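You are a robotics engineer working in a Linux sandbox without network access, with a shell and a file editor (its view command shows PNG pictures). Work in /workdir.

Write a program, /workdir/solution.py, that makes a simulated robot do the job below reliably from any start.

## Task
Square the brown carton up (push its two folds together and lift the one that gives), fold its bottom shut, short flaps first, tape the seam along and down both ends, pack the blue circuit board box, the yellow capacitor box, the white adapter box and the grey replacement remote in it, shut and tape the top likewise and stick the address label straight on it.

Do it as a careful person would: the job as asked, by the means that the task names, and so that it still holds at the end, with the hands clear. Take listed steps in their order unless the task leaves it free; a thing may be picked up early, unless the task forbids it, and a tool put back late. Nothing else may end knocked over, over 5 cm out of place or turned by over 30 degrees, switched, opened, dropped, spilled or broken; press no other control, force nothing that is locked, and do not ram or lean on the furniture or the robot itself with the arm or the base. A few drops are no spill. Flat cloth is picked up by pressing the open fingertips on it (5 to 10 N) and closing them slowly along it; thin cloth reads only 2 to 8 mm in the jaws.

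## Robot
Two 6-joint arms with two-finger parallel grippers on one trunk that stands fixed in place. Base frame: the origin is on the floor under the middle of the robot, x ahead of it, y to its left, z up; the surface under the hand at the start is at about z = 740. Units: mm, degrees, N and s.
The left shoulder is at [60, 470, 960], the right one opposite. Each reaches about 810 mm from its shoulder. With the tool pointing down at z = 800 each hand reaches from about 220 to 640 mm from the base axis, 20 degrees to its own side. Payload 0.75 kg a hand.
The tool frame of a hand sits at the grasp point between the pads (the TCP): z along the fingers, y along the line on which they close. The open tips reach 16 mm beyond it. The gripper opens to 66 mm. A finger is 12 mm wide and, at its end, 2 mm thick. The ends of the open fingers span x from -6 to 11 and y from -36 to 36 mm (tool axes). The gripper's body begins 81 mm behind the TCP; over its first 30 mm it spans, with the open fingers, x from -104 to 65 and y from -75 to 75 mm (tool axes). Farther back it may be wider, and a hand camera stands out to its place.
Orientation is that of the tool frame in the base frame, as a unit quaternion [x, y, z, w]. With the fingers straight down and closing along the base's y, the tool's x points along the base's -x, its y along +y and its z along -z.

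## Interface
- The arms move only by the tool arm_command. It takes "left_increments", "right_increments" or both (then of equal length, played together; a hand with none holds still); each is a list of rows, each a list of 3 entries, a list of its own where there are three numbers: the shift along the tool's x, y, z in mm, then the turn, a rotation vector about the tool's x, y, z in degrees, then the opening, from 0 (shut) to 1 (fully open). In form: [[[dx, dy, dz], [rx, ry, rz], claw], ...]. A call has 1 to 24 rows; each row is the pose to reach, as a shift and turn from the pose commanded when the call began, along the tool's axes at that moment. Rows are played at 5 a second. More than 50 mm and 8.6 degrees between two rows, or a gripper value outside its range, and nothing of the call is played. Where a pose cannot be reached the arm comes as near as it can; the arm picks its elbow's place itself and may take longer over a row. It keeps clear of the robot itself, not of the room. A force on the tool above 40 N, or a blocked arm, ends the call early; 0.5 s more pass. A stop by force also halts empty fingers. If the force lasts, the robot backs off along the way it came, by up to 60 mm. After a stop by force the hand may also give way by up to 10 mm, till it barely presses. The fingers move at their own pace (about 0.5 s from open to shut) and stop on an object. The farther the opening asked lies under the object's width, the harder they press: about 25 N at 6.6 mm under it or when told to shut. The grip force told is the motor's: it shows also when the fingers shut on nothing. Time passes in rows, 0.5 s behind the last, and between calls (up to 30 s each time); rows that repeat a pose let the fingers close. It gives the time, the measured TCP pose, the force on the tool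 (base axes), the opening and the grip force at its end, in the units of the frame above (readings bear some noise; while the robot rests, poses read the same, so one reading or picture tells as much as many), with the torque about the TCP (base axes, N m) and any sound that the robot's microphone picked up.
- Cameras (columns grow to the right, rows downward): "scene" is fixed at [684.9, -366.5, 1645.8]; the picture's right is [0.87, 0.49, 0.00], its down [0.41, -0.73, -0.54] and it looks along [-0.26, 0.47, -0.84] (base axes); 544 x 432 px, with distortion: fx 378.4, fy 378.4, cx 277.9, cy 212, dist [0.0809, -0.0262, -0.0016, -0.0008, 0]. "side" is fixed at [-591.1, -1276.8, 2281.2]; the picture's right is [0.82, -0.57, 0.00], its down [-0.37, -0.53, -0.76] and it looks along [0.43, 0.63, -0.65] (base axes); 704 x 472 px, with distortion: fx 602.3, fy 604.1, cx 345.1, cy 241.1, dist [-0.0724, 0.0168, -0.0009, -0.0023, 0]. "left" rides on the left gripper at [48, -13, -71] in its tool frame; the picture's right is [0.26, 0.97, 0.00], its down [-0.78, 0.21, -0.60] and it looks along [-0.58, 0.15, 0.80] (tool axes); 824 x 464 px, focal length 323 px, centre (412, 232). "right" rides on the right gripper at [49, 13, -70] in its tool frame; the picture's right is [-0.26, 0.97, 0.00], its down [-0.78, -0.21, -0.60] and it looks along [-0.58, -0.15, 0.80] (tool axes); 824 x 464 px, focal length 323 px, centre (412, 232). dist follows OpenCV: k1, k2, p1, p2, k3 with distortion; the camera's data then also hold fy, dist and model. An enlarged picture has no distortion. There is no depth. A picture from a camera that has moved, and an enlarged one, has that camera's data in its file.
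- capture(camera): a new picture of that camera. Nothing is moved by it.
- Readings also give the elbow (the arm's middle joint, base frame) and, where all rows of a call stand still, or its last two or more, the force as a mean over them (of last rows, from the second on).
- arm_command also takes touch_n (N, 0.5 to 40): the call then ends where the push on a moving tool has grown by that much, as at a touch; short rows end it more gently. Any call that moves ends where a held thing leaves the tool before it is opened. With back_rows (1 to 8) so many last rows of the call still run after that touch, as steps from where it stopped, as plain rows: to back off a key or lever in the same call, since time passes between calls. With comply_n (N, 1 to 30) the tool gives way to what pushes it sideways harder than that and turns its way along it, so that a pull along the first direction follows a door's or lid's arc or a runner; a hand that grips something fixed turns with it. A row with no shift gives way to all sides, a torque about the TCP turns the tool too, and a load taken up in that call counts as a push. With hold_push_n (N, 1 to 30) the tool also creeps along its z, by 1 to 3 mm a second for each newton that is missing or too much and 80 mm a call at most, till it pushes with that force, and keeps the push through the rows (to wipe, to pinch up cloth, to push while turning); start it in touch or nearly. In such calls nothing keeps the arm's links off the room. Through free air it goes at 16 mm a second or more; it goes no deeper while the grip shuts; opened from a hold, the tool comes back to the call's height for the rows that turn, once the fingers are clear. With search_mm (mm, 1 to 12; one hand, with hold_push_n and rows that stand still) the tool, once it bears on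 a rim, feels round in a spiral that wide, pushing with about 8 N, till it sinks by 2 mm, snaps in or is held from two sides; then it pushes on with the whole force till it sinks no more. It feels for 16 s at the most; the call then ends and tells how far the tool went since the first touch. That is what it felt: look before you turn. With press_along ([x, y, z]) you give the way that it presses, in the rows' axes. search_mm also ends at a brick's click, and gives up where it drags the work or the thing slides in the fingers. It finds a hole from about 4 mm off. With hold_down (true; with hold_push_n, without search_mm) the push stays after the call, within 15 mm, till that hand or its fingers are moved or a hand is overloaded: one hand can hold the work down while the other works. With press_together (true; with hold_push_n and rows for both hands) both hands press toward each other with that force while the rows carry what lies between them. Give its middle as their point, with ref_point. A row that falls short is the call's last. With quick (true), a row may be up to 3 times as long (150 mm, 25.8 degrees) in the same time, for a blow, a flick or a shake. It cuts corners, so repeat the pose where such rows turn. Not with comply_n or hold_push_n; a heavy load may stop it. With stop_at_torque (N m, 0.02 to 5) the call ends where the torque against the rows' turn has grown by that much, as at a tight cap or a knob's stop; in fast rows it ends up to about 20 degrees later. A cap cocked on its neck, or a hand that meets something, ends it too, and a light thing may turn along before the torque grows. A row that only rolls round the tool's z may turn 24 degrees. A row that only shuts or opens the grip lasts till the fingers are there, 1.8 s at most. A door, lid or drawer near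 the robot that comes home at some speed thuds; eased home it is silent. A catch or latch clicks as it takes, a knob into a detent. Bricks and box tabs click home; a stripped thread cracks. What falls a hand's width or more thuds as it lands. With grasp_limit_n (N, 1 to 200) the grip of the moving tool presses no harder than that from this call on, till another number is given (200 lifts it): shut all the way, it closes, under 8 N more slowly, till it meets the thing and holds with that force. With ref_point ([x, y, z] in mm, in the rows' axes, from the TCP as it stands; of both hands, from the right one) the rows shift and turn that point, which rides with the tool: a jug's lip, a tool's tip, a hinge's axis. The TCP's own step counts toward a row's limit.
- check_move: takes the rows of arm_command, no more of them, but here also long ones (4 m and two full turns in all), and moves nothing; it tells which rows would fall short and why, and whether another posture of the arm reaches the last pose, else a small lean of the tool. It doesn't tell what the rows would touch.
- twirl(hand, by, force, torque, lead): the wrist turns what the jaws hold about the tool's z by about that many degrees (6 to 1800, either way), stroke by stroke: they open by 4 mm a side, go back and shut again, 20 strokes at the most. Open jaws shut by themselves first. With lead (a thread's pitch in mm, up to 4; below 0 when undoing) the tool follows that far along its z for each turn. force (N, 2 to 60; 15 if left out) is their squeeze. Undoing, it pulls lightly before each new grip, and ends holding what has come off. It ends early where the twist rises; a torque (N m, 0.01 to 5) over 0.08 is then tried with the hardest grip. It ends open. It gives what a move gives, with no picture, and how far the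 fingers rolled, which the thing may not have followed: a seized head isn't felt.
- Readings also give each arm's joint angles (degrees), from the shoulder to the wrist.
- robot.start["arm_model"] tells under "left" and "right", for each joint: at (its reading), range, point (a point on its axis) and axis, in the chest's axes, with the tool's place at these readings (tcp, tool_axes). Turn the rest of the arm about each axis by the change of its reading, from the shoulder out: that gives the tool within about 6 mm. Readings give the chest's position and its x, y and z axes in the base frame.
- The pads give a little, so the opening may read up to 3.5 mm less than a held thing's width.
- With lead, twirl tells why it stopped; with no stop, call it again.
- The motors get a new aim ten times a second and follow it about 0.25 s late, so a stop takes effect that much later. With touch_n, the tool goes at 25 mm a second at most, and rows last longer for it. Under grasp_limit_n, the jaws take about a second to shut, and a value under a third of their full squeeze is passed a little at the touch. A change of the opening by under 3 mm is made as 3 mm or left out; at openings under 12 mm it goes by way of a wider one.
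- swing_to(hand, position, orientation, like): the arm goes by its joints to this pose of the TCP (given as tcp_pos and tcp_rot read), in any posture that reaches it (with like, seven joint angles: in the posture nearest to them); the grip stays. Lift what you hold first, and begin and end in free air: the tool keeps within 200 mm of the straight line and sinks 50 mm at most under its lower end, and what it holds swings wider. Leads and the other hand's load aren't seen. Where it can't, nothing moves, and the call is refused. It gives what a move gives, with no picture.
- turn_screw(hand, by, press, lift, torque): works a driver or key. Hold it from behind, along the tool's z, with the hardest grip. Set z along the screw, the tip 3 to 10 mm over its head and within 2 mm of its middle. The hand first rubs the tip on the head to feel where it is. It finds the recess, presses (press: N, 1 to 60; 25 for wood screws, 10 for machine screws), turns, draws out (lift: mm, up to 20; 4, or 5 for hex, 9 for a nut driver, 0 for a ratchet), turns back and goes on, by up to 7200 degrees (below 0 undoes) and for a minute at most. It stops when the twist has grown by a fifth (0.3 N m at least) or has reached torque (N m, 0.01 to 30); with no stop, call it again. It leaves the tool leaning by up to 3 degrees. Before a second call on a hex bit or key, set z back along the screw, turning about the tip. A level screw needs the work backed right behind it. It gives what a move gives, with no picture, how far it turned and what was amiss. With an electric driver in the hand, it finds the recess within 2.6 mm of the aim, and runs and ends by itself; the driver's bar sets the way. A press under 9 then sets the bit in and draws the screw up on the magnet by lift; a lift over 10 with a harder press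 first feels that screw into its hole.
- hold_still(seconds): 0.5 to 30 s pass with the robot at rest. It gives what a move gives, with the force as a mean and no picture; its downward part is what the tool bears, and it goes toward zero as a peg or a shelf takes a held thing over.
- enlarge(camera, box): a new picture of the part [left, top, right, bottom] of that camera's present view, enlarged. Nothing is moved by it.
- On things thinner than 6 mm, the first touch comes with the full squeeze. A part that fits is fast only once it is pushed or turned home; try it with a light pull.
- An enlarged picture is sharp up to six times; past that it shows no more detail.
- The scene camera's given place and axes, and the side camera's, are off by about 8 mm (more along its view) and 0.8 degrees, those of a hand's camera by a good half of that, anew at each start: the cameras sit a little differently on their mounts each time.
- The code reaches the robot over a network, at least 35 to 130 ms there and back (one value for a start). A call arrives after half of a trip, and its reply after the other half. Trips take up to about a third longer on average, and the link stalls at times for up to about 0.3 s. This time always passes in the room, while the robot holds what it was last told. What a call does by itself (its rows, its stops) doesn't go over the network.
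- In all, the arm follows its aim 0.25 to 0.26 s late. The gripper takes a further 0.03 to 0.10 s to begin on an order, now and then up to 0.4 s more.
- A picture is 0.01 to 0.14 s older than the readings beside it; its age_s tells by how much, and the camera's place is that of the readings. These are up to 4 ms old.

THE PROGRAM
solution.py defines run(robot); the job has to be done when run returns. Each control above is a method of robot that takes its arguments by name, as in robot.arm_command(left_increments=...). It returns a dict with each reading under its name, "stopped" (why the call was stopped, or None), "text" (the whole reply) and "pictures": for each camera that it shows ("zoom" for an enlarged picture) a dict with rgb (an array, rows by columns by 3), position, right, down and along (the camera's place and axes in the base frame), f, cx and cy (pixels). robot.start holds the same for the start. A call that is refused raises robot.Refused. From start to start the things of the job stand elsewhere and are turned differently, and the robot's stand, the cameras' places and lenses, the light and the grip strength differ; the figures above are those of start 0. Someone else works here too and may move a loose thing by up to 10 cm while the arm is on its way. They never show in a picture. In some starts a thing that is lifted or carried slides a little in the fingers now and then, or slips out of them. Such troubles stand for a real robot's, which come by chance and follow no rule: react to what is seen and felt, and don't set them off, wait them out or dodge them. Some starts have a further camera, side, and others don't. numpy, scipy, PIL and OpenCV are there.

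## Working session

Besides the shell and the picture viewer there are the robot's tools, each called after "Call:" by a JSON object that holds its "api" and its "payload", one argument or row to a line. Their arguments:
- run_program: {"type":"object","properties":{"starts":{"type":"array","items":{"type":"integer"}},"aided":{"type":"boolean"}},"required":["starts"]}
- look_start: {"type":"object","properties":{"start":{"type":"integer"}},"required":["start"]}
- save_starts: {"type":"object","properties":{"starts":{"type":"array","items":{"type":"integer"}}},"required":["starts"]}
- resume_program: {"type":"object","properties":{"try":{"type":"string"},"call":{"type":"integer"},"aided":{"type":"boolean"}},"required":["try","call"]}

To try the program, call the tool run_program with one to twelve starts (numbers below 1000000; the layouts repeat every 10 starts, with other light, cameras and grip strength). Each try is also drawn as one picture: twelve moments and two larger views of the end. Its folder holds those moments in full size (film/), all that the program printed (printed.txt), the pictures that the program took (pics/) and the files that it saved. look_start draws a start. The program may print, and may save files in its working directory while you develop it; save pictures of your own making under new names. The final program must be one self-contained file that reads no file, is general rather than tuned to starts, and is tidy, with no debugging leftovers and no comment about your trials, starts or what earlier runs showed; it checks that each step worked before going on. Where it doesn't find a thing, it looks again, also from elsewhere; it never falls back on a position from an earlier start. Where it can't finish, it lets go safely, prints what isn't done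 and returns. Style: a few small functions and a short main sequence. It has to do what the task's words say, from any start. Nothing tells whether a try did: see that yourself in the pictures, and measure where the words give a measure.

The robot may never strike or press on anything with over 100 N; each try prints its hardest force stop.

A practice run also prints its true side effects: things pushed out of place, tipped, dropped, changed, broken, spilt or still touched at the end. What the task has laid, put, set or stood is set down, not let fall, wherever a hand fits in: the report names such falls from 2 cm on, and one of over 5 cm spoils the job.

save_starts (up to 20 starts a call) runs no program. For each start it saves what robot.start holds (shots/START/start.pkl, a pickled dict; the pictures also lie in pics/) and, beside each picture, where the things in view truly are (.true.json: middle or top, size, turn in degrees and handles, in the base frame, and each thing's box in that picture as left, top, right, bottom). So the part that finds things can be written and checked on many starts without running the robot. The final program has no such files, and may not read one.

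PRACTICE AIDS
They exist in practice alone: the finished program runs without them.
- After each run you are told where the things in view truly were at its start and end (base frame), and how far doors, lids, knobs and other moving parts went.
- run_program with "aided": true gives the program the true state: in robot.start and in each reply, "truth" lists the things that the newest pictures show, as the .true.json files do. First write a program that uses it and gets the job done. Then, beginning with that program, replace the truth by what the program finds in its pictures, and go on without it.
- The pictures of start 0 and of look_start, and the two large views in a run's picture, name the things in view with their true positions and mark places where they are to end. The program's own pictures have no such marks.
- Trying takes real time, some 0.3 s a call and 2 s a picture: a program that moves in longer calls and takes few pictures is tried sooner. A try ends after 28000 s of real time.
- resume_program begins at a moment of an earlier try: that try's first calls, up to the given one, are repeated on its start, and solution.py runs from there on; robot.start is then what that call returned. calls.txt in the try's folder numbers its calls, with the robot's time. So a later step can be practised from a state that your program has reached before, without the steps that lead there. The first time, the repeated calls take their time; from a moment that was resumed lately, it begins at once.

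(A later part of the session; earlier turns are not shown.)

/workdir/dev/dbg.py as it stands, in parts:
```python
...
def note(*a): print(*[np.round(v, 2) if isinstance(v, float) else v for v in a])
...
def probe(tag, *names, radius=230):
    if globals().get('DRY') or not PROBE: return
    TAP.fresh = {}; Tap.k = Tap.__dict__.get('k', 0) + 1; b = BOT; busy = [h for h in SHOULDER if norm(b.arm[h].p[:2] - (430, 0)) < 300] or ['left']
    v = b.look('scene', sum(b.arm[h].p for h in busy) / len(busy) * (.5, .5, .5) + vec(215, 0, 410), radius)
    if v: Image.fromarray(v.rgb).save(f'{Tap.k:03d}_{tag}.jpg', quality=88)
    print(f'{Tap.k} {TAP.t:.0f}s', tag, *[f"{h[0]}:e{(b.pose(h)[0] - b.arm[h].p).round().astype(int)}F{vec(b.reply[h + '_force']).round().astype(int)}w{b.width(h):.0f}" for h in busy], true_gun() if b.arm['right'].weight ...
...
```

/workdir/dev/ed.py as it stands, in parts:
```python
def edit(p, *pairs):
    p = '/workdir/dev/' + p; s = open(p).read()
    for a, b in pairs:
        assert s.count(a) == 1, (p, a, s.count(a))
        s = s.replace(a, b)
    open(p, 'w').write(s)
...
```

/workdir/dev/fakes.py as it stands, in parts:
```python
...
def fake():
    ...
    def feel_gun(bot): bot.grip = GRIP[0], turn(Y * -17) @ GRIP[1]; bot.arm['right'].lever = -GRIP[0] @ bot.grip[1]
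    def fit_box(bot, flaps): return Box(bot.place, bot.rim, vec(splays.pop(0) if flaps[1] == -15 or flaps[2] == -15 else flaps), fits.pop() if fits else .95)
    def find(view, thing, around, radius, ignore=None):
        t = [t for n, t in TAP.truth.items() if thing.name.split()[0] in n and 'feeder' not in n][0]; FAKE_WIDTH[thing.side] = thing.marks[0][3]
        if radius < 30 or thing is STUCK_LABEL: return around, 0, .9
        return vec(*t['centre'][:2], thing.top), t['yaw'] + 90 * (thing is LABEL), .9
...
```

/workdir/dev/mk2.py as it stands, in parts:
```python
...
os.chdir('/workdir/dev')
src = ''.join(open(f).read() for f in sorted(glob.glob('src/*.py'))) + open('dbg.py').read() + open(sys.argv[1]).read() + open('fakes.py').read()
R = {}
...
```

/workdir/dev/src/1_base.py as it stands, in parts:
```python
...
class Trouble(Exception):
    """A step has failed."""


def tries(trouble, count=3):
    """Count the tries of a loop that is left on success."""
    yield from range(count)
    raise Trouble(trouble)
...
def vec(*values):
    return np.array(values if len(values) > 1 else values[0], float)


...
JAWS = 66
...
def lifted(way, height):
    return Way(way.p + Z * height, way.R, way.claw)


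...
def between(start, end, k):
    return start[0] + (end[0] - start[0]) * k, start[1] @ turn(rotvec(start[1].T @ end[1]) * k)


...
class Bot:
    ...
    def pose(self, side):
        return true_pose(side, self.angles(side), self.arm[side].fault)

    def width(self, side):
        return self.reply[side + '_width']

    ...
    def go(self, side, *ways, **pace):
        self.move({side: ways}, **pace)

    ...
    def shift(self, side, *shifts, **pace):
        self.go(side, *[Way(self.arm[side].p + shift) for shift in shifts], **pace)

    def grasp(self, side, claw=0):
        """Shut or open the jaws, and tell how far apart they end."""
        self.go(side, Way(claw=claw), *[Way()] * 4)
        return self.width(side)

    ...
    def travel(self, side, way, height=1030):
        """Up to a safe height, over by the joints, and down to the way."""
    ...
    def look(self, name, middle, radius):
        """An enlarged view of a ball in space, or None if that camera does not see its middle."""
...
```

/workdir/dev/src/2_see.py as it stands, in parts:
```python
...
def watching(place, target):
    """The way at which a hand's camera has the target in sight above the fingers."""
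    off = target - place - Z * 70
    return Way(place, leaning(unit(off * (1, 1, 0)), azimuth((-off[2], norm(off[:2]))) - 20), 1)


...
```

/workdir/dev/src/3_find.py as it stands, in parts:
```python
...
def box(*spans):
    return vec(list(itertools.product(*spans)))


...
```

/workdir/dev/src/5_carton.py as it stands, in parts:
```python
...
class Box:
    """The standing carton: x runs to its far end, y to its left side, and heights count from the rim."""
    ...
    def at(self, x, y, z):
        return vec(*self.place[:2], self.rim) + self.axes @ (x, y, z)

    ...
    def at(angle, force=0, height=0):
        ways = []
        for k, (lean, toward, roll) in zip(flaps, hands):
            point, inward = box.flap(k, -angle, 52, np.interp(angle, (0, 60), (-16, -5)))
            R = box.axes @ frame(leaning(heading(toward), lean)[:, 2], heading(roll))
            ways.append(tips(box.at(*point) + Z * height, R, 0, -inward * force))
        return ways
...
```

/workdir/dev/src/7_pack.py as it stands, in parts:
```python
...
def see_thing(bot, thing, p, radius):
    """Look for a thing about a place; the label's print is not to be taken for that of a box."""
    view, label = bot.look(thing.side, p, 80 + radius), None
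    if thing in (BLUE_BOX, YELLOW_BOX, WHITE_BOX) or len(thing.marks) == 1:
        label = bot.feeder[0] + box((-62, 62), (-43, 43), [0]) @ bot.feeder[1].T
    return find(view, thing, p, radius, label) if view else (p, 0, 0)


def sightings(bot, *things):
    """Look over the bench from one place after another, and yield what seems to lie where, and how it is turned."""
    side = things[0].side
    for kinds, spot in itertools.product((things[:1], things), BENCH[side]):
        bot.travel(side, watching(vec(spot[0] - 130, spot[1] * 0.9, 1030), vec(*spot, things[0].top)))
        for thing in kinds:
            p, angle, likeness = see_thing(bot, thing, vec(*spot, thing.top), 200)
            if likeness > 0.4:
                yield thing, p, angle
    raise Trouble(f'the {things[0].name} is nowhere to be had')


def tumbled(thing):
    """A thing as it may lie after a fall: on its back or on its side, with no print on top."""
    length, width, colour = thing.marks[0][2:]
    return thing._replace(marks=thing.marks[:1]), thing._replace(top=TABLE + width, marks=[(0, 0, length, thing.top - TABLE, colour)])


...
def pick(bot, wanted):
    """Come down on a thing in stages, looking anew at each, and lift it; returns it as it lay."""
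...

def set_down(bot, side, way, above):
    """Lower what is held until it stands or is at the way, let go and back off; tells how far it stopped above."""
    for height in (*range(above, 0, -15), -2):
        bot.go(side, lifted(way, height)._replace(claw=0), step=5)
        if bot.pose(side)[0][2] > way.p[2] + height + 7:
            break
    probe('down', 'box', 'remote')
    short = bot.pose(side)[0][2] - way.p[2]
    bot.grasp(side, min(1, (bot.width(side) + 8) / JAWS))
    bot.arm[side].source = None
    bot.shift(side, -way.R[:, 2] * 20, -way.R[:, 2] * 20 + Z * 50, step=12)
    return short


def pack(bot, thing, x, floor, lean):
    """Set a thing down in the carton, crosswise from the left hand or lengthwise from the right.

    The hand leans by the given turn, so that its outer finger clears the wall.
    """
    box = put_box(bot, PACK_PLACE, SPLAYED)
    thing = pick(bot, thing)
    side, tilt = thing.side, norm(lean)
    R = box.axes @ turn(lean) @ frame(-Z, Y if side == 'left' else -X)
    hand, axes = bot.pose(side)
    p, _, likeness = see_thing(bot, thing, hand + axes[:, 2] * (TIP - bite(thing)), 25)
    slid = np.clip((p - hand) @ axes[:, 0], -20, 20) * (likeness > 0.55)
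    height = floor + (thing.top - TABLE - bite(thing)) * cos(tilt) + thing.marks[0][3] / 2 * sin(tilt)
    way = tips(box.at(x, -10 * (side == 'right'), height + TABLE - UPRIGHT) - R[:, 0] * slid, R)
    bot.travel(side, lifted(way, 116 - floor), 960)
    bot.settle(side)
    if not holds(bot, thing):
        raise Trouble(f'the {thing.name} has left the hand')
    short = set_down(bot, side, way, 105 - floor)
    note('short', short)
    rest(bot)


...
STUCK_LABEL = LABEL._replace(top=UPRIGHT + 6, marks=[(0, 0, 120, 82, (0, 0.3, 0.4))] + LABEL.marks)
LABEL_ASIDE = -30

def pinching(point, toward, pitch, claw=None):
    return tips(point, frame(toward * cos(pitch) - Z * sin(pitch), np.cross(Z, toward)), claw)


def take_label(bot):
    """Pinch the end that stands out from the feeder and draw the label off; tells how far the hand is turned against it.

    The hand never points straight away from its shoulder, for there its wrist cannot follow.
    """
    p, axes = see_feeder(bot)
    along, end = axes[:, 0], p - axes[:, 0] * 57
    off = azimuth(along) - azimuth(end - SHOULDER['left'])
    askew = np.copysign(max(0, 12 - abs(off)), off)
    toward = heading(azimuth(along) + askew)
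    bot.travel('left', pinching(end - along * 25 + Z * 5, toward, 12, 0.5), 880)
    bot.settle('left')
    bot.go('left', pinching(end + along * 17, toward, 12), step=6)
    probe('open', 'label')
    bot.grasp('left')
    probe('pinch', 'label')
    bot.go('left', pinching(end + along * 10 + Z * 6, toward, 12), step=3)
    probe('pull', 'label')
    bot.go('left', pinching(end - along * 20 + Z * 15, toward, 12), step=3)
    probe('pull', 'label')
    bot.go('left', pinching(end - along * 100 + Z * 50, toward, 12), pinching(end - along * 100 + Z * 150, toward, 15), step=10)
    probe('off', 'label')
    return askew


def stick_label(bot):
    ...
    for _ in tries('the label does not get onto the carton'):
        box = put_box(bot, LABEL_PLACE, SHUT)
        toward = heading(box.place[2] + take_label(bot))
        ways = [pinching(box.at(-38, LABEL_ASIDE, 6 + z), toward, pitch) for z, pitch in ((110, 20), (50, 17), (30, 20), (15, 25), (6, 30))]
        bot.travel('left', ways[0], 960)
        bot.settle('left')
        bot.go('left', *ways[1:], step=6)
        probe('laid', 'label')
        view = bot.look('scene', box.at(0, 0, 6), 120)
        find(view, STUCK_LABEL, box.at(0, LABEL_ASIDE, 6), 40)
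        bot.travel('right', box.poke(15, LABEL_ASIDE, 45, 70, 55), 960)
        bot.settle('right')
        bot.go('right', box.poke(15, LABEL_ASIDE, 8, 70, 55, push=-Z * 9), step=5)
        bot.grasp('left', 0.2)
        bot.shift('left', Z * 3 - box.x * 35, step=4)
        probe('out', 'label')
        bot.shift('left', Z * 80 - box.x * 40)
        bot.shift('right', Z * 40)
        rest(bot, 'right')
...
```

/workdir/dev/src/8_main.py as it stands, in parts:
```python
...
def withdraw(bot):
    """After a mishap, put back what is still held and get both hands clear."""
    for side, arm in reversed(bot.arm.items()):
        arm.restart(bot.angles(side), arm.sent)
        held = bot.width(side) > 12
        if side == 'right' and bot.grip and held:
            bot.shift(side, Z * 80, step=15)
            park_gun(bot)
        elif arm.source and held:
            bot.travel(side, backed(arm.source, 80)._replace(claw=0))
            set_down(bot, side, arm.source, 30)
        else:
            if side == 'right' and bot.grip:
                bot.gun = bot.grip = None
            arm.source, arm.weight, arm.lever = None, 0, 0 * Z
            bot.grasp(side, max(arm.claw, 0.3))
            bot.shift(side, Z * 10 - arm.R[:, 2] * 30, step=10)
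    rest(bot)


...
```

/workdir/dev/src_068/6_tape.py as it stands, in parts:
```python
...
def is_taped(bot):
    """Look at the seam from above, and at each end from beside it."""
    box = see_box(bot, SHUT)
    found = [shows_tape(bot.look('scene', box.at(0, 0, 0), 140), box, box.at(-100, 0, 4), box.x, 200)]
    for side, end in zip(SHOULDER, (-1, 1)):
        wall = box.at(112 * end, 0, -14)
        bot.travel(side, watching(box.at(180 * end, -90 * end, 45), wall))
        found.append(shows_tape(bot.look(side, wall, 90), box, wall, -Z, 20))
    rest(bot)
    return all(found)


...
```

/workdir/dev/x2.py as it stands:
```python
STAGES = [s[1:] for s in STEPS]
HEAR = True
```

```bash
cd /workdir/dev; cat > /tmp/e.py <<'E'
exec(open('/workdir/dev/ed.py').read())
edit('src/6_tape.py', ("wall, -Z, 20))", "wall, -Z, 32))"))
between('src/7_pack.py', "def set_down(", "def pack(", '''def lower(bot, side, way, above):
    """Lower what is held until it stands or is at the way; tells how far above the way it has stopped."""
    for height in (*range(above, 0, -15), -2):
        bot.go(side, lifted(way, height)._replace(claw=0), step=5)
        if bot.pose(side)[0][2] > way.p[2] + height + 7:
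            break
    probe('down', 'box', 'remote')
    return bot.pose(side)[0][2] - way.p[2]


def let_go(bot, side):
    arm = bot.arm[side]
    bot.grasp(side, min(1, (bot.width(side) + 8) / JAWS))
    arm.source = None
    bot.shift(side, -arm.R[:, 2] * 20, -arm.R[:, 2] * 20 + Z * 50, step=12)


def lies_in(bot, box, thing):
    """Look into the carton for a thing, either way up, on the bottom or on what is packed already."""
    bot.travel(thing.side, watching(box.at(-50, 0, 170), box.at(0, 0, -60)))
    return any(see_thing(bot, kind, vec(*box.place[:2], kind.top + floor), 80)[2] > 0.55
               for kind in (thing, *tumbled(thing)) for floor in (8, 38))


''')
edit('src/7_pack.py', ("""    thing = pick(bot, thing)
""", """    try:
        thing = pick(bot, thing)
    except Missing:
        if lies_in(bot, box, thing):
            return
        raise
"""), ("""    short = set_down(bot, side, way, 105 - floor)
    note('short', short)
""", """    if lower(bot, side, way, 105 - floor) > 38:
        raise Trouble(f'the {thing.name} has caught on its way into the carton')
    let_go(bot, side)
"""), ("raise Trouble(f'the {things[0].name} is nowhere to be had')", "raise Missing(f'the {things[0].name} is nowhere to be had')"),
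 ("LABEL_ASIDE = -30", "LABEL_ASIDE = -32"),
 ("""        view = bot.look('scene', box.at(0, 0, 6), 120)
        find(view, STUCK_LABEL, box.at(0, LABEL_ASIDE, 6), 40)
""", ""),
 ("""    probe('open', 'label')
""", ""), ("""step=3)
    probe('pull', 'label')
    bot.go('left', pinching(end - along * 20 + Z * 15, toward, 12), step=3)
    probe('pull', 'label')
""", """pinching(end - along * 20 + Z * 15, toward, 12), step=3)
"""))
edit('src/1_base.py', ('''    """A step has failed."""
''', '''    """A step has failed."""


class Missing(Trouble):
    """A thing is not found on the bench."""
'''))
edit('src/8_main.py', ("            set_down(bot, side, arm.source, 30)\n", "            lower(bot, side, arm.source, 30)\n            let_go(bot, side)\n"))
edit('fakes.py', ("def fit_box(bot, flaps): return Box(bot.place, bot.rim, vec(splays.pop(0) if flaps[1] == -15 or flaps[2] == -15 else flaps)", "def fit_box(bot, flaps, *more): return Box(bot.place, bot.rim, vec(splays.pop(0) if more else flaps)"))
E
python3 /tmp/e.py; sed -i 's/^HEAR = True/HEAR = False/' x2.py; grep -n "step=3" src/7_pack.py; ./mk2.py x2.py; for s in 0 1 2 3 4 5 6 7 8 9; do echo -n "$s: "; ./dry2.py $s 2>&1 | tail -8 | cut -c1-200; done
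```

```text
174:    bot.go('left', pinching(end + along * 10 + Z * 6, toward, 12), pinching(end - along * 20 + Z * 15, toward, 12), step=3)
0:  dry done 471 calls 1160 s
1:  dry done 474 calls 1177 s
2:  dry done 473 calls 1174 s
3:  dry done 470 calls 1158 s
4:  dry done 472 calls 1163 s
5: right calibrate:1566 rest:469 p=[278.  20. 988.] reach 586 low 1064 q=[66. 41. 41.  0. 99. 66.]
 dry done 474 calls 1178 s
6:  dry done 476 calls 1184 s
7:  dry done 470 calls 1157 s
8:  dry done 472 calls 1173 s
9:  dry done 472 calls 1172 s
```

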